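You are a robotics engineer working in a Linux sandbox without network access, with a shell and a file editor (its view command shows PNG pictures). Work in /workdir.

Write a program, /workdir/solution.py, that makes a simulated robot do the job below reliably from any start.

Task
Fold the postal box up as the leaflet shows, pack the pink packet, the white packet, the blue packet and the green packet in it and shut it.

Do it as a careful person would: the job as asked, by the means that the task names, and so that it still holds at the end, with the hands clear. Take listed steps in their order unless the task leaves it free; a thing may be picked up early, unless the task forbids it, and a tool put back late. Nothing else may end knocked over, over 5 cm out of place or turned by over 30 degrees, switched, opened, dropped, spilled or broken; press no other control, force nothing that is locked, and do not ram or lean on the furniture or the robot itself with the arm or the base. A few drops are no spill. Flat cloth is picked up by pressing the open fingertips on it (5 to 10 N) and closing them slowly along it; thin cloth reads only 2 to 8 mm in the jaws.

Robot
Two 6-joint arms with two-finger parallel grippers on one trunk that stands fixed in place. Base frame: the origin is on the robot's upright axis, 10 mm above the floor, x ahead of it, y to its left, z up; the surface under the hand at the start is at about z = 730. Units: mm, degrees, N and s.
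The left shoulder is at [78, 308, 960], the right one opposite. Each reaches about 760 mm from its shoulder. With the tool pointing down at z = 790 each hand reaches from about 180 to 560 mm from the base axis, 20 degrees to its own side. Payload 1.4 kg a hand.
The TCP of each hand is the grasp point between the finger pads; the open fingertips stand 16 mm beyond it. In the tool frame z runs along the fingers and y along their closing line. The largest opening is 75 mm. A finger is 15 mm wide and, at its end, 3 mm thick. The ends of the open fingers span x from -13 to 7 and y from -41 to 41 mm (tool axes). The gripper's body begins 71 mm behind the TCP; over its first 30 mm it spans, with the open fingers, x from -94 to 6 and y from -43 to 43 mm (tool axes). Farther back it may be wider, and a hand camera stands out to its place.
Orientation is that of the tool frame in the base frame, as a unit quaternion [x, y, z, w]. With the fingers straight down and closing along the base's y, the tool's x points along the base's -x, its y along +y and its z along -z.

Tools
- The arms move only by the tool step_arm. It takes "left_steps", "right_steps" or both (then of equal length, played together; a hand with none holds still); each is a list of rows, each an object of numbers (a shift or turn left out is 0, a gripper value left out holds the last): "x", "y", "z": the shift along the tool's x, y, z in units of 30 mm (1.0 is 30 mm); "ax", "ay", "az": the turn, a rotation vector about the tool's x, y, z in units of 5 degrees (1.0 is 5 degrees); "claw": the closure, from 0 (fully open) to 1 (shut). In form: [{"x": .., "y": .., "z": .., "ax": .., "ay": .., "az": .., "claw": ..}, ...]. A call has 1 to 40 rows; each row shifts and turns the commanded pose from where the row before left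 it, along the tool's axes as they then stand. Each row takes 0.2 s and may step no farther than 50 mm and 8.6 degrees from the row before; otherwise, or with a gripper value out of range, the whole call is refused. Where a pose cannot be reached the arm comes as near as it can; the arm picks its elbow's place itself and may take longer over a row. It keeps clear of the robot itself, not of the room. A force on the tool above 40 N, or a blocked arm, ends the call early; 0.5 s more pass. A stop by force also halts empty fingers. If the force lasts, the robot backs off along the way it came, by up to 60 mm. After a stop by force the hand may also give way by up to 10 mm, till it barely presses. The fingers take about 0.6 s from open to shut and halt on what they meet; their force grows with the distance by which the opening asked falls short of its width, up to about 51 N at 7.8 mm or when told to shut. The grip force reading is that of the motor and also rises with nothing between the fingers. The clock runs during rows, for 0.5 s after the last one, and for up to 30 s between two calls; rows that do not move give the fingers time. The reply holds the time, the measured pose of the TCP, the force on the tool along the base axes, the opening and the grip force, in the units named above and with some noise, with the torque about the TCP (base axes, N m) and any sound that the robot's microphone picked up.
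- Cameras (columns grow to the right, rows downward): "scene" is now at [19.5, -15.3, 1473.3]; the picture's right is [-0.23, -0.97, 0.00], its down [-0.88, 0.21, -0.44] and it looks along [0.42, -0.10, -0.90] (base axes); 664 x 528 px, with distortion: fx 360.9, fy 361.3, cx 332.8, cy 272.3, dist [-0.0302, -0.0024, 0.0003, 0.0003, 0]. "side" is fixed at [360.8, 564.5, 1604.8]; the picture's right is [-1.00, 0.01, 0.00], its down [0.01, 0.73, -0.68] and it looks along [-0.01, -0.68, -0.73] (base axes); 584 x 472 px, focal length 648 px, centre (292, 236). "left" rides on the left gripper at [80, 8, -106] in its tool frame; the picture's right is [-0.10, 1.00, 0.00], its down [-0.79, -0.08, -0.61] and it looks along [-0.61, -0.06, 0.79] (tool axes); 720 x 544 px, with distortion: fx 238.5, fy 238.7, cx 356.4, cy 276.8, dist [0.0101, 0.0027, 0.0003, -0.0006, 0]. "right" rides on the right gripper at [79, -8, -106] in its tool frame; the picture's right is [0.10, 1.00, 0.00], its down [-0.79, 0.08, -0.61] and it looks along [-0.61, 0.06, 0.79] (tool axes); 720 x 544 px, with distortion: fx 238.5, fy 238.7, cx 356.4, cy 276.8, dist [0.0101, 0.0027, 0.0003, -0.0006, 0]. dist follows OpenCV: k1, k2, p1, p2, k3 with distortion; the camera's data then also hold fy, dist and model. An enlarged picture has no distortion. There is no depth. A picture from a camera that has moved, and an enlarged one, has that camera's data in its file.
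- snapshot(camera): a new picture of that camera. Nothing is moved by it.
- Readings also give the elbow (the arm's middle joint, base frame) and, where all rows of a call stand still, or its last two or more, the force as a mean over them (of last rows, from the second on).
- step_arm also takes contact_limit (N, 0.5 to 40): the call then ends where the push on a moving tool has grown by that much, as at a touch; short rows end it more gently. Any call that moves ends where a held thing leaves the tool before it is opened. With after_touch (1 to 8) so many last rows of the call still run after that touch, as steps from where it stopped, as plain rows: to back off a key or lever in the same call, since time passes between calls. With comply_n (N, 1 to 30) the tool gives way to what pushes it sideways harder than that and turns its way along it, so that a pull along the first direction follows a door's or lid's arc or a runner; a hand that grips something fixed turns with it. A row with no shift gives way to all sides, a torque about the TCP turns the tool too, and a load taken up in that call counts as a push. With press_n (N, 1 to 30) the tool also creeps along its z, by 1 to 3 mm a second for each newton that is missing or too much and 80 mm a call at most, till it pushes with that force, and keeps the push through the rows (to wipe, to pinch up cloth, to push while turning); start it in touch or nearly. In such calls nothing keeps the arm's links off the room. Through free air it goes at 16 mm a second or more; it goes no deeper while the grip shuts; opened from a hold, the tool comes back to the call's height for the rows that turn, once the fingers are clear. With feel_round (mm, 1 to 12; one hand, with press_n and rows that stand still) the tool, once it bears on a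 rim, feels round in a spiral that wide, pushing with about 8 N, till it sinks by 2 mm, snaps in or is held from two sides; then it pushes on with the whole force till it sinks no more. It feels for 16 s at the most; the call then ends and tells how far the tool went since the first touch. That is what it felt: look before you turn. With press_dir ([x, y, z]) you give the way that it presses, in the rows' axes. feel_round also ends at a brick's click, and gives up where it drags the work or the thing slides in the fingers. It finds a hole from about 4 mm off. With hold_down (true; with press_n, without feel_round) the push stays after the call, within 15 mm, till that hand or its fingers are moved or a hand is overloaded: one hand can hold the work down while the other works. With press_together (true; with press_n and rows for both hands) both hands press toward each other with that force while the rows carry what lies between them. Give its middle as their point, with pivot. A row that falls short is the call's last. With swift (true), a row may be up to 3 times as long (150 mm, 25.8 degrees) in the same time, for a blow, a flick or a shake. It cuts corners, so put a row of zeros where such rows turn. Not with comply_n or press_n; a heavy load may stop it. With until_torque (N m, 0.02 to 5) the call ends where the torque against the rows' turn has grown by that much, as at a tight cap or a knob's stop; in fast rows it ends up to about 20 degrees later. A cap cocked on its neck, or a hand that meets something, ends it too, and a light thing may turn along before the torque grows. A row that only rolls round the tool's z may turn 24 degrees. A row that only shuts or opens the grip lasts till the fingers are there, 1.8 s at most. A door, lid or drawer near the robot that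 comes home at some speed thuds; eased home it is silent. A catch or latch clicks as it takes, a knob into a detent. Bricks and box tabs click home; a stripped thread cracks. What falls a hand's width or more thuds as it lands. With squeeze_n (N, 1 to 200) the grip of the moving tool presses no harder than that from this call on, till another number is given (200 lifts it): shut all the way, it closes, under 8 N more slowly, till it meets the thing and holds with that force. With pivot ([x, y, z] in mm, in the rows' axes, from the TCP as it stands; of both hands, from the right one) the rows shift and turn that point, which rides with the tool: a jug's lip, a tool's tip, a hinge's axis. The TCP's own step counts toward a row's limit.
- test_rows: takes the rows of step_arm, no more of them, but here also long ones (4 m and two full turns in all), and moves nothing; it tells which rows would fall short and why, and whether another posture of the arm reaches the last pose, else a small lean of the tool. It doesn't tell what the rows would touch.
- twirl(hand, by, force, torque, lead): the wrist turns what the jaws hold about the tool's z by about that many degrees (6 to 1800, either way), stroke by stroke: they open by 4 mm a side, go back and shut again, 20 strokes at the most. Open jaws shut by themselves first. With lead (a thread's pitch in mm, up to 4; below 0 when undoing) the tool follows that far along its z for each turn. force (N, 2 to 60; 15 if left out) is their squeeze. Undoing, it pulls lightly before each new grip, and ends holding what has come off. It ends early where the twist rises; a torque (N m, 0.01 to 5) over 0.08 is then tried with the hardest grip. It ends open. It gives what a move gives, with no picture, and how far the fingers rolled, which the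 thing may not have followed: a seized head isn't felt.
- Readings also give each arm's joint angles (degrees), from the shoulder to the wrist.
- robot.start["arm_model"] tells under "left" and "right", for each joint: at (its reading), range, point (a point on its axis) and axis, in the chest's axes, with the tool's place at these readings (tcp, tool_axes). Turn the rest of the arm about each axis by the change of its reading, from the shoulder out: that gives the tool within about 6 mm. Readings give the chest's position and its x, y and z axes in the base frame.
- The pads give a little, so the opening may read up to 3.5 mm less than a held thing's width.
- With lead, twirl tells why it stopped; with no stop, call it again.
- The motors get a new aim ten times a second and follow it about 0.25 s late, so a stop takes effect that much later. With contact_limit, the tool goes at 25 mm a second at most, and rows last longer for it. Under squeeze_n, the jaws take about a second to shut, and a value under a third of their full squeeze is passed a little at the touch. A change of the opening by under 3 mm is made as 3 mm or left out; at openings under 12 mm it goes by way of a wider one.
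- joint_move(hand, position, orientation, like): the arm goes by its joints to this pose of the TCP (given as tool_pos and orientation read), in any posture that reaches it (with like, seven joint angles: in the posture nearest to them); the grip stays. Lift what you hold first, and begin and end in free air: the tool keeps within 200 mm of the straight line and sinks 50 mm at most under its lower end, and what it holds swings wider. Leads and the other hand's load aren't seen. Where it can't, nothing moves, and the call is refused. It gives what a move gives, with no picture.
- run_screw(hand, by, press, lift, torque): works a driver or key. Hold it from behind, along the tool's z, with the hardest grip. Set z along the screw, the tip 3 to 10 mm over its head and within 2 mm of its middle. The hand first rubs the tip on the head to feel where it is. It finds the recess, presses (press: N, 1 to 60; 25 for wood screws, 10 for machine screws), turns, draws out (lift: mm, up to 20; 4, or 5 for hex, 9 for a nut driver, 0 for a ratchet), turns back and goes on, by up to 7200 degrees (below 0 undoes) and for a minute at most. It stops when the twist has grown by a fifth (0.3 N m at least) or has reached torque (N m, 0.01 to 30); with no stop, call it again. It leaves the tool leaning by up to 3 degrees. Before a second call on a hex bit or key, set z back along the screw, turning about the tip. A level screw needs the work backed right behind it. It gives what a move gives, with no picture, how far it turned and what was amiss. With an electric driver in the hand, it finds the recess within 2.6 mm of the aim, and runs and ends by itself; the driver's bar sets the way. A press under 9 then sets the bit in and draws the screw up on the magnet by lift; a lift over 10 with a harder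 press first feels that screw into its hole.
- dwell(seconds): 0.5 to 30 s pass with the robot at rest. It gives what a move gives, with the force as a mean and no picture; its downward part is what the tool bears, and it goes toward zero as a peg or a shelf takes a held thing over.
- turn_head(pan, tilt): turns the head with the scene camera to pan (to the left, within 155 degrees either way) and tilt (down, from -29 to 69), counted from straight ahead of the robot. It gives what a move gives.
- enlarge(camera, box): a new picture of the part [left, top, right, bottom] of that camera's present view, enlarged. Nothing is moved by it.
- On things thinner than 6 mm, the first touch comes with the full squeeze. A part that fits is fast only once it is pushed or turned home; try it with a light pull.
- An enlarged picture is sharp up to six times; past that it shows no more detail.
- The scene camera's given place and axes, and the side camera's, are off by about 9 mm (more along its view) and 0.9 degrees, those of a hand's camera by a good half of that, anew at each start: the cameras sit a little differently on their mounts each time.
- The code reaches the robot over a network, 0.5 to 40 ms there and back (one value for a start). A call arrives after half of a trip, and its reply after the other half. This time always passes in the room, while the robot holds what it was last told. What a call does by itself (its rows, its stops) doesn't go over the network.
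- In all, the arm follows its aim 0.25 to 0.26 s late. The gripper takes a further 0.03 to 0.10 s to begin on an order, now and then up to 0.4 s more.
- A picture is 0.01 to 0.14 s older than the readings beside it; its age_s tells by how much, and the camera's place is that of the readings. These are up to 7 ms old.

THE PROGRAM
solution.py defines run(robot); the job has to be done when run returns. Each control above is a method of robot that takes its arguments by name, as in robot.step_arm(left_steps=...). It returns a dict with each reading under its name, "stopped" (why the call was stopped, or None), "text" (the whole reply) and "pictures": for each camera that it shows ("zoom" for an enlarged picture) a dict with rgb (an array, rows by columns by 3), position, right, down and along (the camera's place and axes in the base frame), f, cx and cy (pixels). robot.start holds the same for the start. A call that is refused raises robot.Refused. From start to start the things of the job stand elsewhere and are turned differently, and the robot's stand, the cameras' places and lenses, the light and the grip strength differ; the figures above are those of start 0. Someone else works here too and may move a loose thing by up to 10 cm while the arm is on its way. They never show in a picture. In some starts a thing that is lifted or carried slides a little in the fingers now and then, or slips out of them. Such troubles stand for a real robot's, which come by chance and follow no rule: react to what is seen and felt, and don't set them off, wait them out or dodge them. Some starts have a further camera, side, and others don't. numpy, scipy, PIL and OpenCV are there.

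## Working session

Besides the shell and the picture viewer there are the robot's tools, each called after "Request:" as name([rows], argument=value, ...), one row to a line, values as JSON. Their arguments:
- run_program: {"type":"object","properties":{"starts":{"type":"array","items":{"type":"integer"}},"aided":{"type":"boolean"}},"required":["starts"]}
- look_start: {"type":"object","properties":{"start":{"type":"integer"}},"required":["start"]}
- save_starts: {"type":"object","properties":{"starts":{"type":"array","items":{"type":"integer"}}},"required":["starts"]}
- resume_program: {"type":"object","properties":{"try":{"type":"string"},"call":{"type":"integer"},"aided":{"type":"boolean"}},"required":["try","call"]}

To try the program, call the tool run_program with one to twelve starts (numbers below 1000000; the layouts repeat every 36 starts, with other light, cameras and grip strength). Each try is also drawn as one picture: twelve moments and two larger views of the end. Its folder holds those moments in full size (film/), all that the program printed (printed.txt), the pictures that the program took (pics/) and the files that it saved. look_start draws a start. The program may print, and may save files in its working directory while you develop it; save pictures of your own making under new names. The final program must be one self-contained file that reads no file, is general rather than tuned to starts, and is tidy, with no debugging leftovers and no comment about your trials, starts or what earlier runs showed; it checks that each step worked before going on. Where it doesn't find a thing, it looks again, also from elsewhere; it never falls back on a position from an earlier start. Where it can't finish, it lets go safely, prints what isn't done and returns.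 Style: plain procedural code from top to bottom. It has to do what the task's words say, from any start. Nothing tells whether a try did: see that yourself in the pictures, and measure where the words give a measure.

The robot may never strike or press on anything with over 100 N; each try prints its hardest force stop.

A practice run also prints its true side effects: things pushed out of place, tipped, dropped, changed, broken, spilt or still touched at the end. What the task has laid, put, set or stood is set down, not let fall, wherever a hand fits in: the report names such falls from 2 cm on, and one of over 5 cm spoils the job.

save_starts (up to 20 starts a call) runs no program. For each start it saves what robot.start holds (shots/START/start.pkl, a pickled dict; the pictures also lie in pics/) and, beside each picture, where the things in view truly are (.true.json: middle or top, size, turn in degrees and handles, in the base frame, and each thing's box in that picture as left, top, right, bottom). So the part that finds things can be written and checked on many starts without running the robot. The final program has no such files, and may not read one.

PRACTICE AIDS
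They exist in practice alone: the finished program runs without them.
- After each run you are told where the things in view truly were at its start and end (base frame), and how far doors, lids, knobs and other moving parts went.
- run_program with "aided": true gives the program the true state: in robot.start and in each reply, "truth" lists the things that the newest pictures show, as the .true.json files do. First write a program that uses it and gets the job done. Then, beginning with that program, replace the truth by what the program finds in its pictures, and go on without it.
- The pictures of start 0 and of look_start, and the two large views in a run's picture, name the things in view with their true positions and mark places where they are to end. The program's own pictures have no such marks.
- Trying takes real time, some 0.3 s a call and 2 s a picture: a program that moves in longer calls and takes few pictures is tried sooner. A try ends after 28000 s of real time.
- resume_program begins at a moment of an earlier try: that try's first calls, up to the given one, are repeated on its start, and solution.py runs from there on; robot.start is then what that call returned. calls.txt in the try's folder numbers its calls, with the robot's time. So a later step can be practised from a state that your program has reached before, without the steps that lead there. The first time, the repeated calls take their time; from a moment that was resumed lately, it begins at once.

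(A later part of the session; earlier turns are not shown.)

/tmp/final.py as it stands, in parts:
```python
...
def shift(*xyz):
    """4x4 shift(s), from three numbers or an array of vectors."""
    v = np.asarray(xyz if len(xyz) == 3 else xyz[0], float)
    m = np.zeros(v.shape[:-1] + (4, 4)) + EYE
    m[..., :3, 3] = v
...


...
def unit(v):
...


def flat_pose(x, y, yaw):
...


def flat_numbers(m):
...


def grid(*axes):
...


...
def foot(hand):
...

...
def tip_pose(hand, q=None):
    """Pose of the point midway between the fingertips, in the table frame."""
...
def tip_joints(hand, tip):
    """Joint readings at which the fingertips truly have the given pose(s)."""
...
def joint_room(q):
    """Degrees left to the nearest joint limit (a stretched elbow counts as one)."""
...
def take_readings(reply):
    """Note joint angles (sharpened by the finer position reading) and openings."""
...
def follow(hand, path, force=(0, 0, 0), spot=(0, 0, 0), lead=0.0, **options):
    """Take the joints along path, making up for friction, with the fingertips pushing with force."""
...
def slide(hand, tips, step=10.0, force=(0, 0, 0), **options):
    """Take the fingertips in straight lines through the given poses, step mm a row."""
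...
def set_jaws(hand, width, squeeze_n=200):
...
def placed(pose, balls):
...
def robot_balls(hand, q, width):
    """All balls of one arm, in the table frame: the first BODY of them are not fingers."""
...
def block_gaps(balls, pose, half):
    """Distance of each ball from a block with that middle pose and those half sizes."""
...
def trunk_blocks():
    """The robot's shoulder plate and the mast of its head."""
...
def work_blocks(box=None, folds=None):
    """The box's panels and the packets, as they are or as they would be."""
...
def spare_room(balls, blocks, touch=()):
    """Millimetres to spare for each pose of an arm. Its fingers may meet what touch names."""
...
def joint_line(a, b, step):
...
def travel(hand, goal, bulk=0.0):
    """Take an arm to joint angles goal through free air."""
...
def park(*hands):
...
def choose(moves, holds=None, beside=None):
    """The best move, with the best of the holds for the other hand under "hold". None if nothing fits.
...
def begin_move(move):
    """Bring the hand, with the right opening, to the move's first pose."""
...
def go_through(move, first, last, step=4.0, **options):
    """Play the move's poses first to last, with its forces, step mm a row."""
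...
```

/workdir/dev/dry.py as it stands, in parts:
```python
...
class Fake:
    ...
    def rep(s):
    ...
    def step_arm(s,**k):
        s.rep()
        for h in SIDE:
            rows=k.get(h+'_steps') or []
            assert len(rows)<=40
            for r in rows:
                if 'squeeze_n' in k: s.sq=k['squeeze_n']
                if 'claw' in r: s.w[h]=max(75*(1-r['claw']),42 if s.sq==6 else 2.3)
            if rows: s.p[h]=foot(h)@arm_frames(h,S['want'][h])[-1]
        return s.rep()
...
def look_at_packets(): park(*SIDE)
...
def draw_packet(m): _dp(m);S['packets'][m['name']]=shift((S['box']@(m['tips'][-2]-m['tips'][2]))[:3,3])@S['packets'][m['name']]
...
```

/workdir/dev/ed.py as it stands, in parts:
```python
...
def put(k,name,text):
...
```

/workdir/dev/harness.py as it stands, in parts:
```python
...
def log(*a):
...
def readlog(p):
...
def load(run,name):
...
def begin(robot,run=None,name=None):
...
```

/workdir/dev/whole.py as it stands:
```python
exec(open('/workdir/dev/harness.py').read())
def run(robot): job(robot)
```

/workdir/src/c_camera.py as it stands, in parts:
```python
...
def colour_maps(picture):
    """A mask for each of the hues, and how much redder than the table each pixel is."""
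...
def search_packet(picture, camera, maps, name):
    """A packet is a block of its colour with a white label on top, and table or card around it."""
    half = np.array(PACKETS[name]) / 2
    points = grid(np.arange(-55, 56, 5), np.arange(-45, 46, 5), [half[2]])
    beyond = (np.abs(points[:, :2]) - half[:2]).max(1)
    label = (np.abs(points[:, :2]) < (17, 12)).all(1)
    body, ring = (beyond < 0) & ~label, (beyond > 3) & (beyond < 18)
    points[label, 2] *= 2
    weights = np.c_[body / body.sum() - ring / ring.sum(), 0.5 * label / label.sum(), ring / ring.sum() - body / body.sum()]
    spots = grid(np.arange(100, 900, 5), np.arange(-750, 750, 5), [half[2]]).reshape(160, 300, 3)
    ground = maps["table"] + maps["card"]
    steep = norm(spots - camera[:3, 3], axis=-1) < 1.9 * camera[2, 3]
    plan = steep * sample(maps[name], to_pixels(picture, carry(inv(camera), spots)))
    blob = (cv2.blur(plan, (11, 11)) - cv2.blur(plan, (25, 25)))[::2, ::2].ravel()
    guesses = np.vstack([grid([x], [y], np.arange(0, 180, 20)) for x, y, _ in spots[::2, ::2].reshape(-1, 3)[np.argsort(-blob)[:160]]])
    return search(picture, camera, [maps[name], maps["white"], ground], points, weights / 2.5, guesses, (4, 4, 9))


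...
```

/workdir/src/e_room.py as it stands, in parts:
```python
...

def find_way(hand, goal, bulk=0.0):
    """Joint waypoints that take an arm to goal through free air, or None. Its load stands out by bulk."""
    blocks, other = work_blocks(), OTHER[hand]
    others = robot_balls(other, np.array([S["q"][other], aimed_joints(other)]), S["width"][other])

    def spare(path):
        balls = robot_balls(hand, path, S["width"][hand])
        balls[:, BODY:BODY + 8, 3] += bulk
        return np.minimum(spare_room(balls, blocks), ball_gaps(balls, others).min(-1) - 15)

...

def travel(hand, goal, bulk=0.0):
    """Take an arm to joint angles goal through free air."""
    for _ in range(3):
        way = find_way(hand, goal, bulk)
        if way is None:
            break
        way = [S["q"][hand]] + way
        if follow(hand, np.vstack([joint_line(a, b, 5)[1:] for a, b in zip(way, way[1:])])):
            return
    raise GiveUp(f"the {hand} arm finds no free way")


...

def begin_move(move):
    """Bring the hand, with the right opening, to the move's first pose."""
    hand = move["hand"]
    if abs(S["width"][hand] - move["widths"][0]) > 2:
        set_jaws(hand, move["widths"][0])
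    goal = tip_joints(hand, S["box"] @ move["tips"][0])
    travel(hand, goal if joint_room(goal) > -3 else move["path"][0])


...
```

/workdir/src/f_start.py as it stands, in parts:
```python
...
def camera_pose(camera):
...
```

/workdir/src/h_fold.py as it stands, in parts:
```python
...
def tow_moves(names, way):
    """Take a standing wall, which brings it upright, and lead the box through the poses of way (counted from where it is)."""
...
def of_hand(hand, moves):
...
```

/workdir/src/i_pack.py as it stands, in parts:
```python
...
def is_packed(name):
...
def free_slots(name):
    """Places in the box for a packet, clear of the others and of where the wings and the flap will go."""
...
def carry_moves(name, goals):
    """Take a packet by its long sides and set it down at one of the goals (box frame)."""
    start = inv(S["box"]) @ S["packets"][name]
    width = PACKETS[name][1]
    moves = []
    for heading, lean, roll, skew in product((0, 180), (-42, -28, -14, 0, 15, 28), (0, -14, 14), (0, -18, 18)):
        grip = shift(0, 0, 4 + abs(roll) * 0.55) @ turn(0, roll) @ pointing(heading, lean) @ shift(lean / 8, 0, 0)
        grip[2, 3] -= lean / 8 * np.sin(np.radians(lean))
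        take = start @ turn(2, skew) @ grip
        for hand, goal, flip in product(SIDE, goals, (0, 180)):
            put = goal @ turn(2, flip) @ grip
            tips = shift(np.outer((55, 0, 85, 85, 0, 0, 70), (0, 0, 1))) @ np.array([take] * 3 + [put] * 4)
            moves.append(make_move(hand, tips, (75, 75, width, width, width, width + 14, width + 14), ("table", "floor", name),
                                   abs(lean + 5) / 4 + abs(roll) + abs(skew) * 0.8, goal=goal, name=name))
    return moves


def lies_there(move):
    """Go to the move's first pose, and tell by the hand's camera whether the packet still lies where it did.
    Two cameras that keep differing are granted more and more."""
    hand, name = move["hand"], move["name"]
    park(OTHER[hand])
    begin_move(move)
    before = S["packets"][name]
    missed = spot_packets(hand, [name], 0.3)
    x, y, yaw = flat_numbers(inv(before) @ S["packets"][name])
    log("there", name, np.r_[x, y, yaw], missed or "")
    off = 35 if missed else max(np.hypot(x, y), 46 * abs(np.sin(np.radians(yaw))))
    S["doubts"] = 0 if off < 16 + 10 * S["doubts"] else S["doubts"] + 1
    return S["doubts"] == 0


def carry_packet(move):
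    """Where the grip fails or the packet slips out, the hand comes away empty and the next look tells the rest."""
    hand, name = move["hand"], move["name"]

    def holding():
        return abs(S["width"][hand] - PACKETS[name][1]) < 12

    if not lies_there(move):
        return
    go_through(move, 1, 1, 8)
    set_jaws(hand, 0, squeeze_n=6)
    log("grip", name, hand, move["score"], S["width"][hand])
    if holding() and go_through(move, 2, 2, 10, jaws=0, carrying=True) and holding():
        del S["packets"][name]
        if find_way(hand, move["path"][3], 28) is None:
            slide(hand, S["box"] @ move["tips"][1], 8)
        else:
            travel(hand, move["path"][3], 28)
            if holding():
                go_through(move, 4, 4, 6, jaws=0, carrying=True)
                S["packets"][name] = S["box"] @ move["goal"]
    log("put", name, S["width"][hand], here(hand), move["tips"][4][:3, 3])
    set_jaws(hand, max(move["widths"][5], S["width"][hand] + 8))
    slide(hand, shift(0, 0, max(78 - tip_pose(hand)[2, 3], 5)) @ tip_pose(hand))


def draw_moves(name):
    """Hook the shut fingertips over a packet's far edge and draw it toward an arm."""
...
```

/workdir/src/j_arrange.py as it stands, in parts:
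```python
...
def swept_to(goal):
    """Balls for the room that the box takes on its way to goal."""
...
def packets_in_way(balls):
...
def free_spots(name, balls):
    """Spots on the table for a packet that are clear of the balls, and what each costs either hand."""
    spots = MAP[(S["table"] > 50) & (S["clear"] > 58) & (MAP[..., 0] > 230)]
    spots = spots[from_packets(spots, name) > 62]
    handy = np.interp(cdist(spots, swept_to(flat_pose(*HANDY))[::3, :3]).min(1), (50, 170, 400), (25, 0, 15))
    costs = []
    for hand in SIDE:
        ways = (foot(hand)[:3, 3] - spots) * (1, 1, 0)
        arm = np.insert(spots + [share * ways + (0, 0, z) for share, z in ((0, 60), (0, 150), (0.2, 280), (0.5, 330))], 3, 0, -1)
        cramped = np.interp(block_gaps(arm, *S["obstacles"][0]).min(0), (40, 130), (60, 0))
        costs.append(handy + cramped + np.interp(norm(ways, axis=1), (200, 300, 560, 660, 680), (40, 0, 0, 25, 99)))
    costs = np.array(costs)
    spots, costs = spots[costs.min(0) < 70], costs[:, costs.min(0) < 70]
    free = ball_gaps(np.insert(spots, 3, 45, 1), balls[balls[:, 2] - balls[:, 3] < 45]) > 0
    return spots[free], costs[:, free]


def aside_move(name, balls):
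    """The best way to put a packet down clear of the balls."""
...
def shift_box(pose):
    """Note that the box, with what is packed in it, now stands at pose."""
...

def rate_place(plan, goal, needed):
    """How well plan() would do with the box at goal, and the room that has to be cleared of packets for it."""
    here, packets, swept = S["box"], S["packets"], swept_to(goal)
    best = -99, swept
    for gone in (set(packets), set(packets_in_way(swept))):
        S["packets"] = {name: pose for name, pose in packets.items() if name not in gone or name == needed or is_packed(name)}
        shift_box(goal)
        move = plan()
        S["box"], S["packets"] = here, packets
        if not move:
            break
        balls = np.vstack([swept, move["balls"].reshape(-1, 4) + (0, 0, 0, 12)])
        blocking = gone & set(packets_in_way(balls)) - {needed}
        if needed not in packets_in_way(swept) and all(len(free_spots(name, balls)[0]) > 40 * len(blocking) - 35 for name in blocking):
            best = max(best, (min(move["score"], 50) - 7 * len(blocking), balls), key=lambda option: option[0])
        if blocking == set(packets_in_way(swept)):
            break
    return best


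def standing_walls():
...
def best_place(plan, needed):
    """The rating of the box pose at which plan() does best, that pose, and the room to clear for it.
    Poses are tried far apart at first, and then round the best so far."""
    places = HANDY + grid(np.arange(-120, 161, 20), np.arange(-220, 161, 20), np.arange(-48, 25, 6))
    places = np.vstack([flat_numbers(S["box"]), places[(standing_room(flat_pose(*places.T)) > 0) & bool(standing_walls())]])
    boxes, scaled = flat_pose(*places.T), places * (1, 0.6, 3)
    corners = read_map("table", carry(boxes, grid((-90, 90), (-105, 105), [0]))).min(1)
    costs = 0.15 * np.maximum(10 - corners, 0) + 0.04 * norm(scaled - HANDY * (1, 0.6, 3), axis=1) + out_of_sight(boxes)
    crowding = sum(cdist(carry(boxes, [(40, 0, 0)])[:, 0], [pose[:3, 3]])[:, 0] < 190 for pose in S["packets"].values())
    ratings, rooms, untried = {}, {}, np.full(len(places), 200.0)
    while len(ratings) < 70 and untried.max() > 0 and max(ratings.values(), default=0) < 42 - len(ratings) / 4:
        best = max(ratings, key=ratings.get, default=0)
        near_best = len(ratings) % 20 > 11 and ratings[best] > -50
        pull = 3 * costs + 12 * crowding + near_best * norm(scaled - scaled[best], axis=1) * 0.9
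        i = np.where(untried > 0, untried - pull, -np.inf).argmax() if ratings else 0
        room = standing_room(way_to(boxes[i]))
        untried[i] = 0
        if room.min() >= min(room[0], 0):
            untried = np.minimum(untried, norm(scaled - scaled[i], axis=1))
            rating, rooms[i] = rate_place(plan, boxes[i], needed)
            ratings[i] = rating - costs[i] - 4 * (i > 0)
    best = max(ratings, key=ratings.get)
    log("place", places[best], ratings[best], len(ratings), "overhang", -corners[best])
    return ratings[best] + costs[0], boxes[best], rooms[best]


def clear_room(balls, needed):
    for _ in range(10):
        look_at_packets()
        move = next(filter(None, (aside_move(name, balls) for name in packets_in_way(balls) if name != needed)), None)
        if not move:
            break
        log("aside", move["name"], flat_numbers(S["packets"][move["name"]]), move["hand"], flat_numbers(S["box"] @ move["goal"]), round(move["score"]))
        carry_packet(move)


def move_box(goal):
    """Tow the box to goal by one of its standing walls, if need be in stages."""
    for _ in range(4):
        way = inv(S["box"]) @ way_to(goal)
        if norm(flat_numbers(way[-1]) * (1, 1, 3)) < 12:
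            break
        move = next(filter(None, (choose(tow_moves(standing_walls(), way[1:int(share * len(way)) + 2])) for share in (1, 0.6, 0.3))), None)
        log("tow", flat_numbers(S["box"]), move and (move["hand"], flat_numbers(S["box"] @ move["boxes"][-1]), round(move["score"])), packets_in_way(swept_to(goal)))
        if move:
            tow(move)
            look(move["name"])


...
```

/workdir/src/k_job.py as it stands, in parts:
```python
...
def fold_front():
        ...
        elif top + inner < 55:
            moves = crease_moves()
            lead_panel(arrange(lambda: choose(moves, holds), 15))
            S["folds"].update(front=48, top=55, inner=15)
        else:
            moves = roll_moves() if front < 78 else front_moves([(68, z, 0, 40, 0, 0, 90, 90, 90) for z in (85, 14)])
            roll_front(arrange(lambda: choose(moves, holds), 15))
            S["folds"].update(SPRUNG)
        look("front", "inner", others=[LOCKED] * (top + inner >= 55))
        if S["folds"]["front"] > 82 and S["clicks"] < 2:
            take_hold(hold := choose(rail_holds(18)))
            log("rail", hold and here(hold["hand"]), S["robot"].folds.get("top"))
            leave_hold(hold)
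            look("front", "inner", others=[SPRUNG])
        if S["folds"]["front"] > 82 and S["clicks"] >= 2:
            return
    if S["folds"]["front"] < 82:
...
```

```bash
cd /workdir; dev/s 106
```

```text
106_start110 blank 65 leaflet [559 -340 -142] 131 cal left 11 28 cal right 8 18 moved [-0 -0 -0] liftR59 LS 18; liftR59 LS 25/29; liftR59 LS 41/32; nipR59 LS 51; nipR59 LS 75; nipR59 LS 81; place[390 -210 48] 39 tow LS 81; liftR58 RS 13; liftR58 RS 20; liftR59 RS 34; nipR59 RS 56; nipR59 RS 79; nipR59 RS 80; <0@326 492s>
 place[390 -190 30] 18 tow LS 80; pushR30 LFE 77;  pushL42 RFE 77;  pushR36 LBE 82;  place[530 -90 30] 21 aside pink [609 -55 33] right [330 -600 -48] 50 there pink [17 12 3]  aside green [521 34 154] right [330 -600 -48] 26 there green [0 -4 4]  grip green right 26 42 put green 42 [-242 -338 9] [-245 -341 8] tow [pink] LS 81; pushL46 RBE 80; <4@456 860s>
 RS 81; place[390 -170 54] 33 tow [pink] RS 81; liftR48 inner 13; pushL30
106_start112 blank 62 leaflet [550 -398 -148] 133 cal left 11 22 cal right 11 40 moved [0 0 0] liftR59 LS 3; liftR59 LS 17; liftR59 LS 27; liftR59 LS 45/39; nipR59 LS 62; nipR59 LS 81; place[470 -190 42] 25 aside white [529 -20 84] right [260 -650 -60] 54 there white [15 3 -0]  grip white right 54 41 put white 41 [-323 -308 7] [-325 -313 6] aside blue [599 -148 165] right [340 -720 -56] 48 there blue [-6 -5 0]  grip blue right 48 46 put blue 45 [-306 -416 7] [-306 -418 6] tow LS 82; liftR59 RS 17; liftR59 RS 26; liftR59 RS 39; nipR59 RS 59; nipR59 RS 83; <0@326 510s>
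 place[390 -130 30] 27 tow LS 82; pushR38 LS 71/66 LFE 68; pushR39 LFE 85;  pushL45 RFE 77;  pushR39 LBE 83;  place[450 -110 66] 34 tow RS 82; pushR41 RBE 81; <4@460 826s>
 LS 82; RS 82; place[390 -210 30] 33 tow LS 82; liftR41 ; liftR49 STOPPED@521 stopped in row 4 right hand: the arm was blocked hand on something outside; the commanded  ; place[390 -150 66] 33 tow  LS 82; pushL41
106_start114 blank 67 leaflet [571 -208 -139] 130 cal left 11 30 cal right 9 20 moved [-0 -0 0] liftR59 LS 15; liftR59 LS 25; liftR59 LS 42/38; nipR59 LS 60; nipL59 LS 81; place[390 -110 54] 34 aside white [397 194 155] left [530 360 7] 44 there white [-2 4 0]  grip white left 43 42 put white 42 [430 112 10] [432 111 13] aside green [547 97 55] left [620 310 1] 41 there green [-1 -4 2]  grip green left 41 41 put green 41 [455 10 6] [456 9 6] tow LS 82; liftR56 RS 18; liftR56 RS 29; nipR59 RS 54; nipR59 RS 78; nipR59 RS 81; <0@311 482s>
 place[370 30 72] 38 tow RS 81; pushL44 LFE 76;  pushL47 RFE 79;  pushR46 LBE 80;  place[510 -30 30] 29 aside blue [627 156 93] left [640 220 -7] 20 there blue [-8 -0 3]  grip blue left 20 46 put blue 46 [268 -204 12] [268 -206 14] tow LS 82; pushL46 RBE 77; <4@439 817s>
 RS 81; place[450 -10 54] 43 tow RS 81; liftL51 inner 15; pushL16
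106_start116 blank 66 leaflet [468 -411 -146] 129 cal left 11 33 cal right 11 25 moved [-0 0 0] liftR56 RS 2; liftR56 RS 16; liftR56 RS 28; liftR56 RS 41; nipR48 RS 58; nipR58 RS 80; nipR59 RS 80; liftR45 LS 1; liftR44 LS 9; liftR38 LS 20; liftR41 LS 31; nipR49 LS 59; nipR54 LS 80; nipR58 LS 81; <0@345 512s>
 place[350 -90 78] 21 aside white [541 -159 125] right [240 -690 -65] -6 there white [-7 -4 -0]  grip white right -6 0 put white 0 [224 -51 25] [-325 -329 15] aside white [538 -175 130] right [240 -690 -65] 29 there white [-10 0 -2]  grip white right 28 42 put white 42 [-325 -325 12] [-325 -329 15] aside blue [377 0 18] right [610 -180 12] 32 there blue [-0 -1 0]  grip blue right 31 45 put blue 45 [267 -96 5] [269 -96 6] tow LS 82; pushL46 LFE 75;  pushL46 RFE 76;  pushR44 LBE 82;  place[430 -30 78] 32 tow [pink] RS 80; pushR44 RBE 79; <4@496 892s>
 LS 83; RS 80; place[390 -90 72] 36 tow [pink] RS 80; liftL47 inner 9/14; liftL47 ; pushL43
106_start117 blank 80 leaflet [550 -235 -120] 129 cal left 11 45 cal right 9 79 moved [-0 -0 -0] liftR58 LS 16; liftR59 LS 25; liftR59 LS 38; nipR59 LS 57; nipR59 LS 76; nipL59 LS 81; liftR36 RS 23; liftR44 RS 36; nipR59 RS 58; nipR59 RS 82; <0@280 423s>
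 pushR27 LFE 70;  pushL46 RFE 76;  pushR47 LBE 81;  place[490 50 66] 23 aside white [533 155 64] right [380 -530 -35] 22 there white [-6 1 1]  grip white right 22 44 heard: thud put white 0 [-295 -347 100] [-293 -350 15] tow [green white] RS 81; pushR44 RBE 79; <4@401 755s>
 LS 83; RS 82; liftL54 inner 16; pushL24
106_start121 blank 62 leaflet [491 -323 -140] 131 cal left 11 28 cal right 9 19 moved [-0 0 0] liftR59 LS 18; liftR59 STOPPED@112 stopped in row 4 right hand: the force on the tool passed its limit at 40 N the readings a LS 25; liftR52 LS 40/36; nipR51 LS 62; nipL52 LS 82; place[390 -130 48] 33 aside green [568 -127 169] right [260 -590 -55] 40 there green [-7 0 0]  grip green right 40 42 put green 42 [-401 -264 10] [-403 -268 13] tow LS 82; liftR58 RS 18; liftR58 RS 29; liftR59 RS 40; nipR59 RS 59; nipR59 RS 82; <0@294 437s>
 pushR27 LFE 63; pushL48 LFE 82;  pushL47 RFE 76;  pushR42 LBE 80;  place[530 -50 30] 21 aside white [548 88 24] left [530 230 -8] 33 there white [3 -0 0]  grip white left 32 41 put white 41 [361 138 3] [362 138 5] aside blue [647 -1 122] left [350 70 -38] 10 there blue [-0 0 0]  grip blue left 9 46 put blue 46 [118 164 13] [117 161 15] tow RS 81; pushL46 RBE 75; <4@442 831s>
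 LS 83; RS 80; place[390 -150 48] 40 aside blue [349 72 142] right [330 -660 -53] 35 there blue [6 1 0]  grip blue right 34 46 put blue 46 [-473 -438 11] [-472 -439 13] tow RS 81; liftL45 inner 13; pushL29
```

```bash
cd /workdir/dev; sed -i 's/others=\[LOCKED\] \* (top + inner >= 55))/others=[LOCKED] if top + inner >= 55 else ())/' ../src/k_job.py; cat > t_pk.py <<'EOF'
exec(open('/workdir/dev/harness.py').read())
def tp(things):
    out={}
    for t in things or []:
        if t['name']=='packet': out[min(PACKETS,key=lambda n:norm(np.sort(PACKETS[n])-np.sort(t['size'])))]=(S['T']@flat_pose(*t['centre'][:2],t['yaw']),t['centre'][2])
    return out
if __name__=='__main__':
  for d in sorted(glob.glob(f'/workdir/runs/{sys.argv[1]}')):
    r=tuple(d.split('/')[-1].split('_start'));load(r,'cal');P={}
    th={int(l.split()[0][1:-1]):l.split()[2] for l in open(d+'/o.txt') if ' there ' in l}
    scene=None
    for n,c,k,rep_ in readlog(r):
        P.update(tp(rep_.get('truth')))
        if 'left_tool_pos' in rep_: take_readings(rep_)
        if c=='snapshot' and k['camera']=='scene': scene=rep_['pictures']['scene']
        if n in th:
            name=th[n];h=k['camera'];pic=rep_['pictures'][h]
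            a,sa=search_packet(pic,camera_pose(h),colour_maps(pic),name);b,sb=search_packet(scene,S['scene'],colour_maps(scene),name)
            away=flat_pose(0.,0.,np.degrees(np.arctan2(*(P[name][0]-foot(h))[1::-1,3])))
            e=lambda m:np.r_[away[:2,:2].T@(m-P[name][0])[:2,3],(flat_numbers(inv(P[name][0])@m)[2]+90)%180-90].round()
            print(r[1],n,name,h,'reach',round(norm((P[name][0]-foot(h))[:2,3])),'hand',e(a),f'{sa:.2f}','scene',e(b),f'{sb:.2f}','q',S['q'][h].round(),'cam',(away[:3,:3].T@(camera_pose(h)-P[name][0])[:3,3]).round())
EOF
python3 t_pk.py '106*'; grep -n "TEXT\|grip\|put" ../runs/106_start117/o.txt | tail
```

```text
110 410 pink right reach 629 hand [-13.  -5.   7.] 0.79 scene [-29. -20.   4.] 0.75 q [22. 59. 63. 15. 80. -8.] cam [-140.  -43.   93.]
110 414 green right reach 573 hand [1. 2. 4.] 0.77 scene [-3. -1. -1.] 0.68 q [ 41.  58.  62.  28. 118.  40.] cam [-91.  74.  95.]
112 200 white right reach 544 hand [ 8. 14.  1.] 0.90 scene [ 2. -0.  1.] 0.83 q [ 28.  59.  56.  44.  67. -58.] cam [ -64. -102.  133.]
112 212 blue right reach 558 hand [11.  1. -0.] 0.79 scene [ 2.  0. -1.] 0.76 q [ 18.  57.  61.  34. 105.  24.] cam [-104.   58.  133.]
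114 183 white left reach 351 hand [ 5. -3.  0.] 0.92 scene [ 2.  2. -0.] 0.82 q [ 10.  26. 112.  31.  74.  -7.] cam [-92.  47. 159.]
114 195 green left reach 531 hand [ 1. -2.  2.] 0.77 scene [-3.  0.  0.] 0.67 q [ 26.  63.  46.  65. 119.  86.] cam [ -31. -114.  133.]
114 396 blue left reach 587 hand [ 1. -5.  0.] 0.82 scene [-2.  3. -3.] 0.75 q [ 11.  58.  56.  42.  68. -70.] cam [-46. 111. 142.]
116 349 white right reach 500 hand [ 8. -9.  1.] 0.79 scene [ 2. -4.  1.] 0.82 q [ 28.  59.  58.  51. 132.  52.] cam [-77. 109. 106.]
116 361 white right reach 492 hand [  6. -13.  -0.] 0.86 scene [ 2. -3.  2.] 0.82 q [ 27.  67.  42.  70. 133.  69.] cam [-55. 125. 104.]
116 373 blue right reach 436 hand [ 1. -3. -2.] 0.77 scene [ 1. -2. -2.] 0.80 q [ 47.  35. 101.  17. 102.  23.] cam [-120.   45.  126.]
117 356 white right reach 655 hand [-4. -2.  1.] 0.91 scene [ 2. -1. -0.] 0.85 q [ 44.  68.  43.  21.  73. -42.] cam [-106.  -85.  102.]
121 182 green right reach 539 hand [ 3. -3.  3.] 0.82 scene [-3.  1.  3.] 0.62 q [14. 64. 42. 59. 82. 29.] cam [-107.   23.  162.]
121 387 white left reach 528 hand [8. 3. 0.] 0.85 scene [5. 1. 0.] 0.84 q [ 23.  61.  48.  58. 100.  47.] cam [-63. -65. 158.]
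121 399 blue left reach 658 hand [ 3. -1. -2.] 0.77 scene [ 3. -0. -2.] 0.76 q [ 27.  62.  54.  17.  80. -31.] cam [-108.   64.  109.]
121 464 blue right reach 470 hand [ 0.  4. -0.] 0.71 scene [ 2. -3. -1.] 0.75 q [ 52.  38.  91.  43.  75. -89.] cam [ -21. -104.  159.]
56:[358] grip white right 22.2 44.0
57:[360] TEXT heard: thud
59:[361] put white 0.0 [-295.3 -347.3  100.3] [-293.8 -350.1   15.5]
```

```bash
cd /workdir/dev; cat > /tmp/q.py <<'EOF'
from t_pk import *
r=(106,117);load(r,'cal')
for n,c,k,x in readlog(r):
    if 355<=n<=362:
        print(n,c,{a:(len(b) if isinstance(b,list) else b) for a,b in k.items()},x.get('right_width'),x.get('right_finger_force'),x.get('stopped'),[(t['centre'],t.get('yaw'),t.get('tilt')) for t in x.get('truth') or [] if t['name']=='packet' and abs(min(t['size'])-19)<1],x.get('right_tool_pos'))
for d in sorted(glob.glob('/workdir/runs/10[36]*')):
    r=tuple(d.split('/')[-1].split('_start'));g={int(l.split()[0][1:-1]):l.split()[2:4] for l in open(d+'/o.txt') if ' grip ' in l}
    L={n:x for n,c,k,x in readlog(r)}
    print(r[1],*[g[n][0][0]+':'+'/'.join(f"{L[m][g[n][1]+'_finger_force']:.0f}" for m in range(n,n+4)) for n in g])
EOF
PYTHONPATH=. python3 /tmp/q.py
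```

```text
Traceback (most recent call last):
  File "/tmp/q.py", line 1, in <module>
    from t_pk import *
  File "/workdir/dev/t_pk.py", line 1, in <module>
    exec(open('/workdir/dev/harness.py').read())
    ~~~~^^^^^^^^^^^^^^^^^^^^^^^^^^^^^^^^^^^^^^^^
  File "<string>", line 5, in <module>
  File "/workdir/src/a_geometry.py", line 5, in <module>
    import cv2
ModuleNotFoundError: No module named 'cv2'
```

```bash
cd /workdir/dev; cp /tmp/q.py q_.py; python3 q_.py
```

```text
355 step_arm {'right_steps': 32} 75.0 0.1 None [([530.0, 161.0, 753.0], -115.0, 0)] [535.5, 179.6, 849.0]
356 snapshot {'camera': 'right'} None None None [([530.0, 161.0, 753.0], -115.0, 0)] None
357 step_arm {'right_steps': 7} 75.0 0.1 None [([530.0, 161.0, 753.0], -115.0, 0)] [534.6, 179.4, 793.9]
358 step_arm {'right_steps': 2, 'squeeze_n': 6} 44.0 6.6 None [([535.0, 162.0, 754.0], -110.0, 2)] [535.1, 179.5, 791.7]
359 step_arm {'right_steps': 9} 44.0 6.5 None [([532.0, 159.0, 831.0], -110.0, 3)] [538.7, 173.7, 872.4]
360 step_arm {'right_steps': 34} 18.0 0.1 stopped in row 17 (right hand): the held thing left the tool; the commanded pose is now the measured one [([593.0, -51.0, 756.0], -94.0, 180)] [631.4, -193.9, 1076.3]
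361 step_arm {'right_steps': 18} 0.0 41.5 None [([593.0, -51.0, 756.0], -94.0, 180)] [376.1, -530.4, 874.6]
362 step_arm {'right_steps': 2, 'squeeze_n': 200} 56.5 0.1 None [([593.0, -51.0, 756.0], -94.0, 180)] [376.0, -529.7, 873.7]
57 w:9/9/8/9 p:6/7/6/7
60 w:4/0/0/0 w:7/6/6/6 b:9/9/9/10 g:5/5/5/5 p:6/6/7/7 b:6/6/6/6 g:6/6/7/6 p:8/8/9/8 w:6/6/6/6 b:8/7/7/7 g:10/8/9/8
72 g:6/6/6/6
76 w:7/6/7/7 b:7/8/7/7 p:10/11/10/6 w:8/8/8/8 b:3/4/6/5
110 g:7/7/7/7
112 w:7/7/7/7 b:4/4/4/4
114 w:4/4/4/4 g:10/10/10/10 b:9/10/10/10
116 w:40/0/0/0 w:4/4/4/4 b:7/8/7/7
117 w:7/6/0/42
121 g:7/7/6/6 w:7/7/7/7 b:10/10/10/10 b:8/8/9/8
```

```bash
cd /workdir; grep -h "CHECKPOINT cal" runs/106_start11[47]/o.txt; cat > solution.py <<'EOF'
exec(open('/workdir/dev/harness.py').read())
def run(robot):
    robot=begin(robot,(106,114),'cal')
    for name,f in (('white',12),('pink',18),('blue',28),('green',200)):
        m=choose(carry_moves(name,[inv(S['box'])@S['packets'][name]]));h=m['hand']
        park(OTHER[h]);begin_move(m);go_through(m,1,1,8);set_jaws(h,0,squeeze_n=f);take_readings(robot.dwell(seconds=8))
        log(name,f,S['width'][h],S['reply'][h+'_finger_force'],[t for t in robot.truth if t['name']=='packet'][:1]);robot.snapshot(camera=h)
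        set_jaws(h,75);slide(h,S['box']@m['tips'][0])
EOF
```

```text
[83] CHECKPOINT cal
[83] CHECKPOINT cal
```

Request:
resume_program(try="106_start114", call=83, aided=true)

```text
start 114: the program ran to its end; ended at 217 s after 29 calls; force stops 0; side effects: none; picture: runs/107_start114/film.png
truly, at the start (base frame, mm): postal box middle [334.0, -33.0, 741.0], turned 138.0 degrees; packet middle [469.0, 264.0, 752.0], turned -15.0 degrees; postal box inside top [332.0, -34.0, 742.0], turned 138.0 degrees; packet middle [389.0, 200.0, 749.0], turned -23.0 degrees; packet middle [624.0, 167.0, 750.0], turned -82.0 degrees; packet middle [547.0, 107.0, 753.0], turned -123.0 degrees; postal box back wall middle [256.0, -118.0, 741.0], turned to -0.0 degrees (shut 90.0, open 0.0); postal box right back ear middle [160.0, -30.0, 741.0], turned to 0.0 degrees (shut 90.0, open 0.0); postal box right side middle [237.0, 55.0, 741.0], turned to 0.0 degrees (shut 90.0, open 0.0); postal box right front ear middle [316.0, 142.0, 741.0], turned to -0.0 degrees (shut 90.0, open 0.0); postal box lid middle [181.0, -200.0, 741.0], turned to 0.0 degrees (shut 90.0, open 0.0); postal box left back ear middle [352.0, -206.0, 741.0], turned to 0.0 degrees (shut 90.0, open 0.0); postal box left side middle [430.0, -121.0, 741.0], turned to 0.0 degrees (shut 90.0, open 0.0); postal box front wall middle [412.0, 53.0, 741.0], turned to -0.0 degrees (shut 90.0, open 0.0); postal box right lid wing middle [90.0, -121.0, 741.0], turned to 0.0 degrees (shut 90.0, open 0.0); postal box wall top middle [430.0, 73.0, 741.0], turned to -0.0 degrees (shut 90.0, open 0.0)
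truly, at the end (base frame, mm): postal box middle [334.0, -33.0, 741.0], turned 138.0 degrees; packet middle [469.0, 262.0, 752.0], turned -16.0 degrees; postal box inside top [332.0, -34.0, 742.0], turned 138.0 degrees; packet middle [390.0, 204.0, 749.0], turned -22.0 degrees; packet middle [622.0, 167.0, 750.0], turned -83.0 degrees; packet middle [544.0, 111.0, 753.0], turned -124.0 degrees; postal box inner wall middle [448.0, 93.0, 741.0], turned to 0.0 degrees (shut 90.0, open 0.0); postal box wall top middle [430.0, 73.0, 741.0], turned to -0.0 degrees (shut 90.0, open 0.0); postal box front wall middle [412.0, 53.0, 741.0], turned to -0.0 degrees (shut 90.0, open 0.0); postal box left front ear middle [509.0, -34.0, 741.0], turned to -0.0 degrees (shut 90.0, open 0.0); postal box right front ear middle [316.0, 142.0, 741.0], turned to -0.0 degrees (shut 90.0, open 0.0); postal box left side middle [430.0, -121.0, 741.0], turned to 0.0 degrees (shut 90.0, open 0.0); postal box right side middle [237.0, 55.0, 741.0], turned to 0.0 degrees (shut 90.0, open 0.0); link lead middle [656.0, 419.0, 742.0]; link plug middle [753.0, 373.0, 746.0], turned -129.0 degrees; postal box back wall middle [256.0, -118.0, 741.0], turned to -0.0 degrees (shut 90.0, open 0.0)
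truly, parts that move: postal box back wall turns from 90 (shut) to 0 (open) degrees: -0 at the start, -0 to -0 on the way, -0 at the end; postal box right back ear turns from 90 (shut) to 0 (open) degrees: 0 at the start, 0 to 0 on the way, 0 at the end; postal box right side turns from 90 (shut) to 0 (open) degrees: 0 at the start, 0 to 0 on the way, 0 at the end; postal box right front ear turns from 90 (shut) to 0 (open) degrees: -0 at the start, -0 to -0 on the way, -0 at the end; postal box lid turns from 90 (shut) to 0 (open) degrees: 0 at the start, 0 to 0 on the way, 0 at the end; postal box left back ear turns from 90 (shut) to 0 (open) degrees: 0 at the start, 0 to 0 on the way, 0 at the end; postal box left side turns from 90 (shut) to 0 (open) degrees: 0 at the start, 0 to 0 on the way, 0 at the end; postal box front wall turns from 90 (shut) to 0 (open) degrees: -0 at the start, -0 to -0 on the way, -0 at the end
```

```bash
cd /workdir; cut -c1-300 runs/107*/o.txt
```

```text
[88] white 12 42.1 12.2 [{'name': 'packet', 'centre': [469.0, 264.0, 752.0], 'size': [70.0, 44.0, 26.0], 'yaw': -15.0, 'tilt': 0, 'foot_top_z': [739.0, 765.0]}]
[95] pink 18 43.7 14.8 [{'name': 'packet', 'centre': [469.0, 262.0, 752.0], 'size': [70.0, 44.0, 26.0], 'yaw': -16.0, 'tilt': 0, 'foot_top_z': [739.0, 765.0]}]
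[102] blue 28 46.3 25.6 [{'name': 'packet', 'centre': [469.0, 262.0, 752.0], 'size': [70.0, 44.0, 26.0], 'yaw': -16.0, 'tilt': 0, 'foot_top_z': [739.0, 765.0]}]
[109] green 200 41.2 50.7 [{'name': 'packet', 'centre': [469.0, 262.0, 752.0], 'size': [70.0, 44.0, 26.0], 'yaw': -16.0, 'tilt': 0, 'foot_top_z': [739.0, 765.0]}]
```

```bash
cd /workdir/dev; grep -B3 "tow.*'" ../runs/106_start11[67]/o.txt | cut -c1-150 | grep -v "TEXT\|push\|DONE"; ls ../runs/106_start116 | tr '\n' ' '
```

```text
../runs/106_start116/o.txt-[373] there blue [-0.2 -1.1  0.4] 
../runs/106_start116/o.txt-[375] grip blue right 31.8 45.7
../runs/106_start116/o.txt-[378] put blue 45.7 [267.3 -96.1   5.5] [269.9 -96.2   6.8]
../runs/106_start116/o.txt:[382] tow [ 339.3 -244.1   32.9] ('right', array([350., -90.,  78.]), 60) []
--
../runs/106_start116/o.txt-[462] CHECKPOINT s3
../runs/106_start116/o.txt-[462] place [430. -30.  78.] 32.2 40 overhang -10.0
../runs/106_start116/o.txt:[463] tow [346.7 -99.6  77.8] ('right', array([430., -30.,  78.]), 57) ['pink']
--
../runs/106_start116/o.txt-[505] look [424. -27.  78.] err [-0.5 -0.7  0.2] 0.90 1.00 LS 83/81
../runs/106_start116/o.txt-[514] look [424. -28.  78.] err [-1.2 -1.4  0.2] 0.90 1.00 RS 80/82
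../runs/106_start116/o.txt-[514] place [390. -90.  72.] 36.0 24 overhang -28.3
../runs/106_start116/o.txt:[515] tow [423.5 -27.6  78. ] ('left', array([390., -90.,  72.]), 60) ['pink']
--
../runs/106_start117/o.txt-[360] STOPPED stopped in row 17 (right hand): the held thing left the tool; the commanded pose is now the measured one
../runs/106_start117/o.txt-[361] put white 0.0 [-295.3 -347.3  100.3] [-293.8 -350.1   15.5]
../runs/106_start117/o.txt:[367] tow [405.2 -76.6  37.8] ('left', array([490.,  50.,  66.]), 60) ['green', 'white']
calls.txt ck_118.pkl ck_136.pkl ck_152.pkl ck_172.pkl ck_193.pkl ck_214.pkl ck_230.pkl ck_247.pkl ck_265.pkl ck_283.pkl ck_303.pkl ck_324.pkl ck_345.pkl ck_392.pkl ck_416.pkl ck_439.pkl ck_462.pkl ck_472.pkl ck_496.pkl ck_505.pkl ck_514.pkl ck_524.pkl ck_542.pkl ck_560.pkl ck_99.pkl ck_cal.pkl ck_s0.pkl ck_s1.pkl ck_s2.pkl ck_s3.pkl ck_s4.pkl film film.png log.pkl looks.pkl o.txt pics printed.txt solution.py 
```

```bash
cd /workdir/dev; cat > q_.py <<'EOF'
from t_pk import *
for r,ck,name,goal in (((106,116),'s3','pink',(430,-30,78.)),((106,117),'s3','green',(490,50,66.))):
    load(r,ck);b=swept_to(flat_pose(*np.array(goal)))
    print(flat_numbers(S['packets'][name]),flat_numbers(S['box']))
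    ms=carry_moves(name,[inv(S['box'])@S['packets'][name]]);why(ms)
    sp,c=free_spots(name,b);print(len(sp),(c<70).sum(1),c.min(1))
    m=aside_move(name,b);print(m and (m['hand'],flat_numbers(S['box']@m['goal']),m['score']))
    im=np.zeros((120,180,3),np.uint8);im[S['table']>0]=(60,90,60);im[S['clear']<5]=(200,200,200)
    for pts,col in ((b,(160,110,60)),(sp[c[0]<70],(0,0,255)),(sp[c[1]<70],(0,255,0)),(np.array([p[:3,3] for p in S['packets'].values()]),(255,0,0))):
        i=np.clip(np.rint((pts[:,:2]-MAP[0,0,:2])/10).astype(int),0,(119,179));im[i[:,0],i[:,1]]=col
    cv2.imwrite(f'/tmp/m{r[1]}.png',cv2.resize(im[::-1,::-1,::-1],None,fx=3,fy=3,interpolation=0))
cv2.imwrite('/tmp/a.png',np.hstack([cv2.imread(f'/tmp/m{s}.png') for s in (116,117)]))
EOF
python3 q_.py
```

```text
[554.8  74.5 142.5] [346.7 -99.6  77.8]
why left reach 18 top 24 room 18 best 54 {} holds None
why right reach 0 top [] room 0 best [] {} holds None
69 [ 0 69] [100.4  10.2]
None
[631.  143.3  61.8] [405.2 -76.6  37.8]
why left reach 8 top 7 room 7 best 37 {'white finger': 1} holds None
why right reach 0 top [] room 0 best [] {} holds None
263 [  2 261] [43.   0.2]
None
```

View /tmp/a.png

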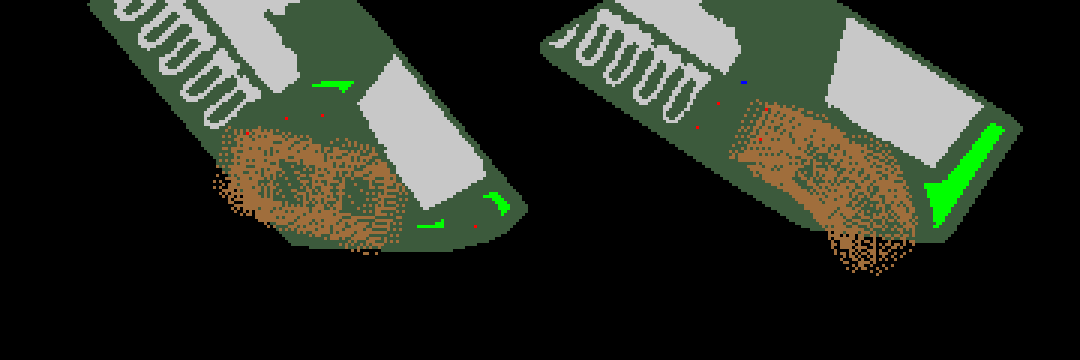

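```bash
cd /workdir/dev; cat > e_.py <<'EOF'
from ed import *
put('j','rate_place','''
def rate_place(plan, goal, needed, takers):
    """How well plan() would do with the box at goal, and the room that has to be cleared of packets for it.
    As a last resort the box shoves a packet aside that no hand can move."""
    here, packets, swept = S["box"], S["packets"], swept_to(goal)
    best, shoved = (-99, swept), set(packets_in_way(swept))
    for gone in (set(packets), shoved) if needed not in shoved else ():
        S["packets"] = {name: pose for name, pose in packets.items() if name not in gone or name == needed or is_packed(name)}
        shift_box(goal)
        move = plan()
        S["box"], S["packets"] = here, packets
        if not move:
            break
        balls = np.vstack([swept, move["balls"].reshape(-1, 4) + (0, 0, 0, 12)])
        blocking = gone & set(packets_in_way(balls)) - {needed}
        stuck = {name for name in blocking if (free_spots(name, balls)[1][takers[name]] < 60).any(0).sum() < 30 * len(blocking) - 22}
        if stuck <= shoved:
            best = max(best, (min(move["score"], 50) - 8 * len(blocking) - 20 * len(stuck), balls), key=lambda option: option[0])
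        if blocking == shoved:
            break
    return best
''')
rep('j','rate_place(plan, boxes[i], needed)','rate_place(plan, boxes[i], needed, takers)')
rep('j','''    ratings, rooms, untried =''','''    takers = {name: can_take(name) for name in S["packets"] if not is_packed(name)}
    ratings, rooms, untried =''')
rep('j','(S["clear"] > 58)','(S["clear"] > 49)')
put('j','clear_room','''
def clear_room(balls, needed):
    for _ in range(10):
        look_at_packets()
        names = [name for name in packets_in_way(balls) if name != needed]
        if move := first_found(aside_move(name, balls) for name in names):
            log("aside", move["name"], flat_numbers(S["packets"][move["name"]]), move["hand"], flat_numbers(S["box"] @ move["goal"]), round(move["score"]))
            carry_packet(move)
        elif move := first_found(choose(draw_moves(name)) for name in names if not any(can_take(name))):
            draw_packet(move)
        else:
            break
''')
rep('j','next(filter(None, (choose(tow_moves(standing_walls(), way[1:int(share * len(way)) + 2])) for share in (1, 0.6, 0.3))), None)','first_found(choose(tow_moves(standing_walls(), way[1:int(share * len(way)) + 2])) for share in (1, 0.6, 0.3))')
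rep('e','''def begin_move(move):''','''def first_found(moves):
    return next(filter(None, moves), None)


def begin_move(move):''')
rep('j','''    costs = []
    for hand in SIDE:
        ways''','''    handy += norm(spots - S["packets"][name][:3, 3], axis=1) / 50
    costs = []
    for hand in SIDE:
        ways''')
rep('i','shift(0, 0, 4 + abs(roll) * 0.55)','shift(0, 0, 2.5 + abs(roll) * 0.55)')
rep('i','''def lies_there(move):''','''def can_take(name):
    """For either hand, whether it can take the packet where it lies."""
    moves = carry_moves(name, [inv(S["box"]) @ S["packets"][name]])
    return [choose(of_hand(hand, moves)) is not None for hand in SIDE]


def low_way(move):
    """Joint angles that carry the gripped packet to its goal no higher than need be, or None."""
    hand, half = move["hand"], np.array(PACKETS[move["name"]]) / 2
    load = np.insert(grid((-1, 0, 1), (-1, 1), [0]) * (half - 9) + (0, 0, 11), 3, 11, 1)
    load = placed(inv(move["tips"][4]) @ move["goal"], load)
    tips = tip_pose(hand, joint_line(move["path"][1], move["path"][4], 1.5))
    along, heights = np.linspace(0, 1, len(tips)), np.array([14, 22, 32, 42, 54, 64, 74, 90, 110, 140])
    tips[:, 2, 3] = np.interp(along, (0, 1), tips[[0, -1], 2, 3])
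    inward = unit((foot(hand) - tips)[:, :3, 3] * (1, 1, 0)) * np.sin(np.pi * along)[:, None]
    ways = []
    for detour in (0, 45, -45, 90, -90, 150, 220):
        raised = shift(detour * inward + np.outer(heights, (0, 0, 1))[:, None]) @ tips
        qs = tip_joints(hand, raised)
        balls = np.concatenate([robot_balls(hand, qs, 2 * half[1]), placed(raised, load)], -2)
        free = (joint_room(qs) > 1) & (spare_room(balls, work_blocks()) > 18)
        if free.any(0).all():
            levels = ndimage.maximum_filter1d(free.argmax(0), 3)
            ways.append((np.square(heights[levels]).mean() + 3 * abs(detour), qs[levels, np.arange(len(tips))]))
    return min(ways, key=lambda way: way[0], default=(0, None))[1]


def lies_there(move):''')
put('i','carry_packet','''
def carry_packet(move):
    """Where the grip fails or the packet slips out, the hand comes away empty and the next look tells the rest."""
    hand, name = move["hand"], move["name"]

    def holding():
        return abs(S["width"][hand] - PACKETS[name][1]) < 12

    if not lies_there(move):
        return
    go_through(move, 1, 1, 8)
    set_jaws(hand, 0, squeeze_n=16)
    log("grip", name, hand, move["score"], S["width"][hand])
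    if holding():
        start = S["packets"].pop(name)
        way = low_way(move)
        log("way", way is not None and (len(way), round(tip_pose(hand, way)[:, 2, 3].max())))
        if way is None:
            S["packets"][name] = start
            S["shunned"].append((hand, move["path"][4]))
        elif follow(hand, joint_path([S["q"][hand], *way], 2), carrying=True) and holding():
            slide(hand, S["box"] @ move["tips"][4], 5, carrying=True)
            S["packets"][name] = S["box"] @ move["goal"]
    log("put", name, S["width"][hand], here(hand) - move["tips"][4][:3, 3])
    set_jaws(hand, max(move["widths"][5], S["width"][hand] + 8))
    slide(hand, shift(0, 0, max(78 - tip_pose(hand)[2, 3], 5)) @ tip_pose(hand))
''')
rep('e','''def find_way(hand, goal, bulk=0.0):
    """Joint waypoints that take an arm to goal through free air, or None. Its load stands out by bulk."""''','''def joint_path(waypoints, step):
    return np.vstack([joint_line(a, b, step)[1:] for a, b in zip(waypoints, waypoints[1:])])


def find_way(hand, goal):
    """Joint waypoints that take an arm to goal through free air, or None."""''')
rep('e','''        balls[:, BODY:BODY + 8, 3] += bulk
''','')
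rep('e','def travel(hand, goal, bulk=0.0):','def travel(hand, goal):')
rep('e','find_way(hand, goal, bulk)','find_way(hand, goal)')
rep('e','''        way = [S["q"][hand]] + way
        if follow(hand, np.vstack([joint_line(a, b, 5)[1:] for a, b in zip(way, way[1:])])):''','''        if follow(hand, joint_path([S["q"][hand], *way], 5)):''')
rep('c','np.c_[body / body.sum() - ring / ring.sum(), 0.5','np.c_[body / body.sum() - ring / ring.sum() + 0.3 * (name != "white") * label / label.sum(), 0.5')
rep('dry.py','42 if s.sq==6','42 if s.sq==16')
EOF
python3 e_.py; cd ..; cp dev/whole.py solution.py; time dev/dryall 8 9 13 4; grep -h " way " /tmp/dry/{8,9,13,4}/o.txt | tr '\n' ' '
```

```text
4 76 s place 4 tow 4 aside 2 draw 0 low push9 lead20 lift31 | [831] GIVEUP the white packet is not in the box ['8']
8 282 s place 8 tow 7 aside 18 draw 0 low push12 push18 push31 | [972] GIVEUP the white packet is not in the box ['8']
9 61 s place 3 tow 3 aside 1 draw 0 low push13 lead32 lift32 | ok ['12']
13 212 s place 11 tow 10 aside 3 draw 1 low push11 lead17 push21 | ok ['12']
[309] way (57, 104) [352] way (53, 28) [394] way (24, 16) [426] way False [433] way False [440] way False [447] way False [454] way False [461] way False [468] way False [475] way False [482] way False [489] way False [528] way (26, 80) [618] way False [625] way False [632] way False [638] way (58, 68) [898] way (20, 69) [907] way False [914] way False [921] way False [928] way False [935] way False [942] way False [949] way False [956] way False [963] way False [970] way False [260] way (36, 19) [734] way (27, 68) [745] way (22, 68) [756] way (22, 69) [767] way (30, 77) [132] way (21, 46) [559] way (24, 67) [712] way (33, 77) [786] way (28, 69) [803] way False [810] way False [824] way (58, 122) [855] way (20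, 68) [866] way (25, 77) [132] way (56, 95) [143] way (57, 79) [756] way (19, 70) [766] way False [773] way False [780] way False [787] way False [794] way False [801] way False [808] way False [815] way False [822] way False [829] way False 
real	5m50.065s
user	9m54.045s
sys	0m24.914s
```

```bash
cd /workdir/dev; cat > q_.py <<'EOF'
from t_pk import *
for s in (4,8):
    dry(s,'s8');name='white';m=choose(carry_moves(name,free_slots(name)));hand=m['hand'];print(flat_numbers(S['packets'].pop(name)),flat_numbers(S['box']),m['path'][[1,4]].round())
    tips = tip_pose(hand, joint_line(m["path"][1], m["path"][4], 3));tips[:,2,3]=5
    for d in (0,100):
      inward = unit((foot(hand) - tips)[:, :3, 3] * (1, 1, 0))*d
      for h in (14,42,74,110,140,200):
        qs=tip_joints(hand,shift(inward+(0,0,h))@tips);b=robot_balls(hand,qs,42)
        g={k:block_gaps(b[:,4:],*v).min(1) for k,v in {**work_blocks(),'Plate':trunk_blocks()[0],'Obst':S['obstacles'][0]}.items()}
        sp=spare_room(b,work_blocks());jr=joint_room(qs)
        print(d,h,''.join('J' if jr[i]<=1 else '.' if sp[i]>18 else min(g,key=lambda k:g[k][i]-18*k[0].isupper())[0] for i in range(len(qs))))
EOF
python3 q_.py
```

```text
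[ 300.  -650.   -55.6] [ 490. -110.   66.] [[-56.  56.  72.  52.  90.   0.]
 [ 20.  49.  85.  46.  90.  44.]]
0 14 ...OOOOOOOOOOfllllllllbb...
0 42 ...OOOOOOOOOOllfllllll.....
0 74 ...OOOOOOOOOlllfllll.......
0 110 ...OOOOOOOO.fllfll.........
0 140 ...OOOOOOO..f.lf...........
0 200 JJJJJJJJJJJJJJJJJJJJJJJ....
100 14 ....OOO....ffflflllllllllrr
100 42 ...........ffffffflllllllrr
100 74 ............ffffffflll..rrr
100 110 ............ffl.ff.........
100 140 .............ff.f..........
100 200 ...........................
[ 250.  -670.   -62.8] [ 430. -130.   60.] [[-63.  55.  76.  49.  90.   0.]
 [ 20.  39. 107.  33.  90.  50.]]
0 14 ....OOOOOOOOOOOOOlllllllb....
0 42 ....OOOOOOOOOOOOOllllll......
0 74 ....OOOOOOOOOOOOlllll........
0 110 ....OOOOOOOOOOO.lll..........
0 140 ....OOOOOOOOOO...............
0 200 JJJJOOOOOOO..................
100 14 ....OOOOOOOfflffllllllllllllr
100 42 ....OOOOOOOfffffffllllllllllr
100 74 .....OOOO..fffllffflll.....rr
100 110 ............fflfff...........
100 140 ............ff.ff............
100 200 .............................
```

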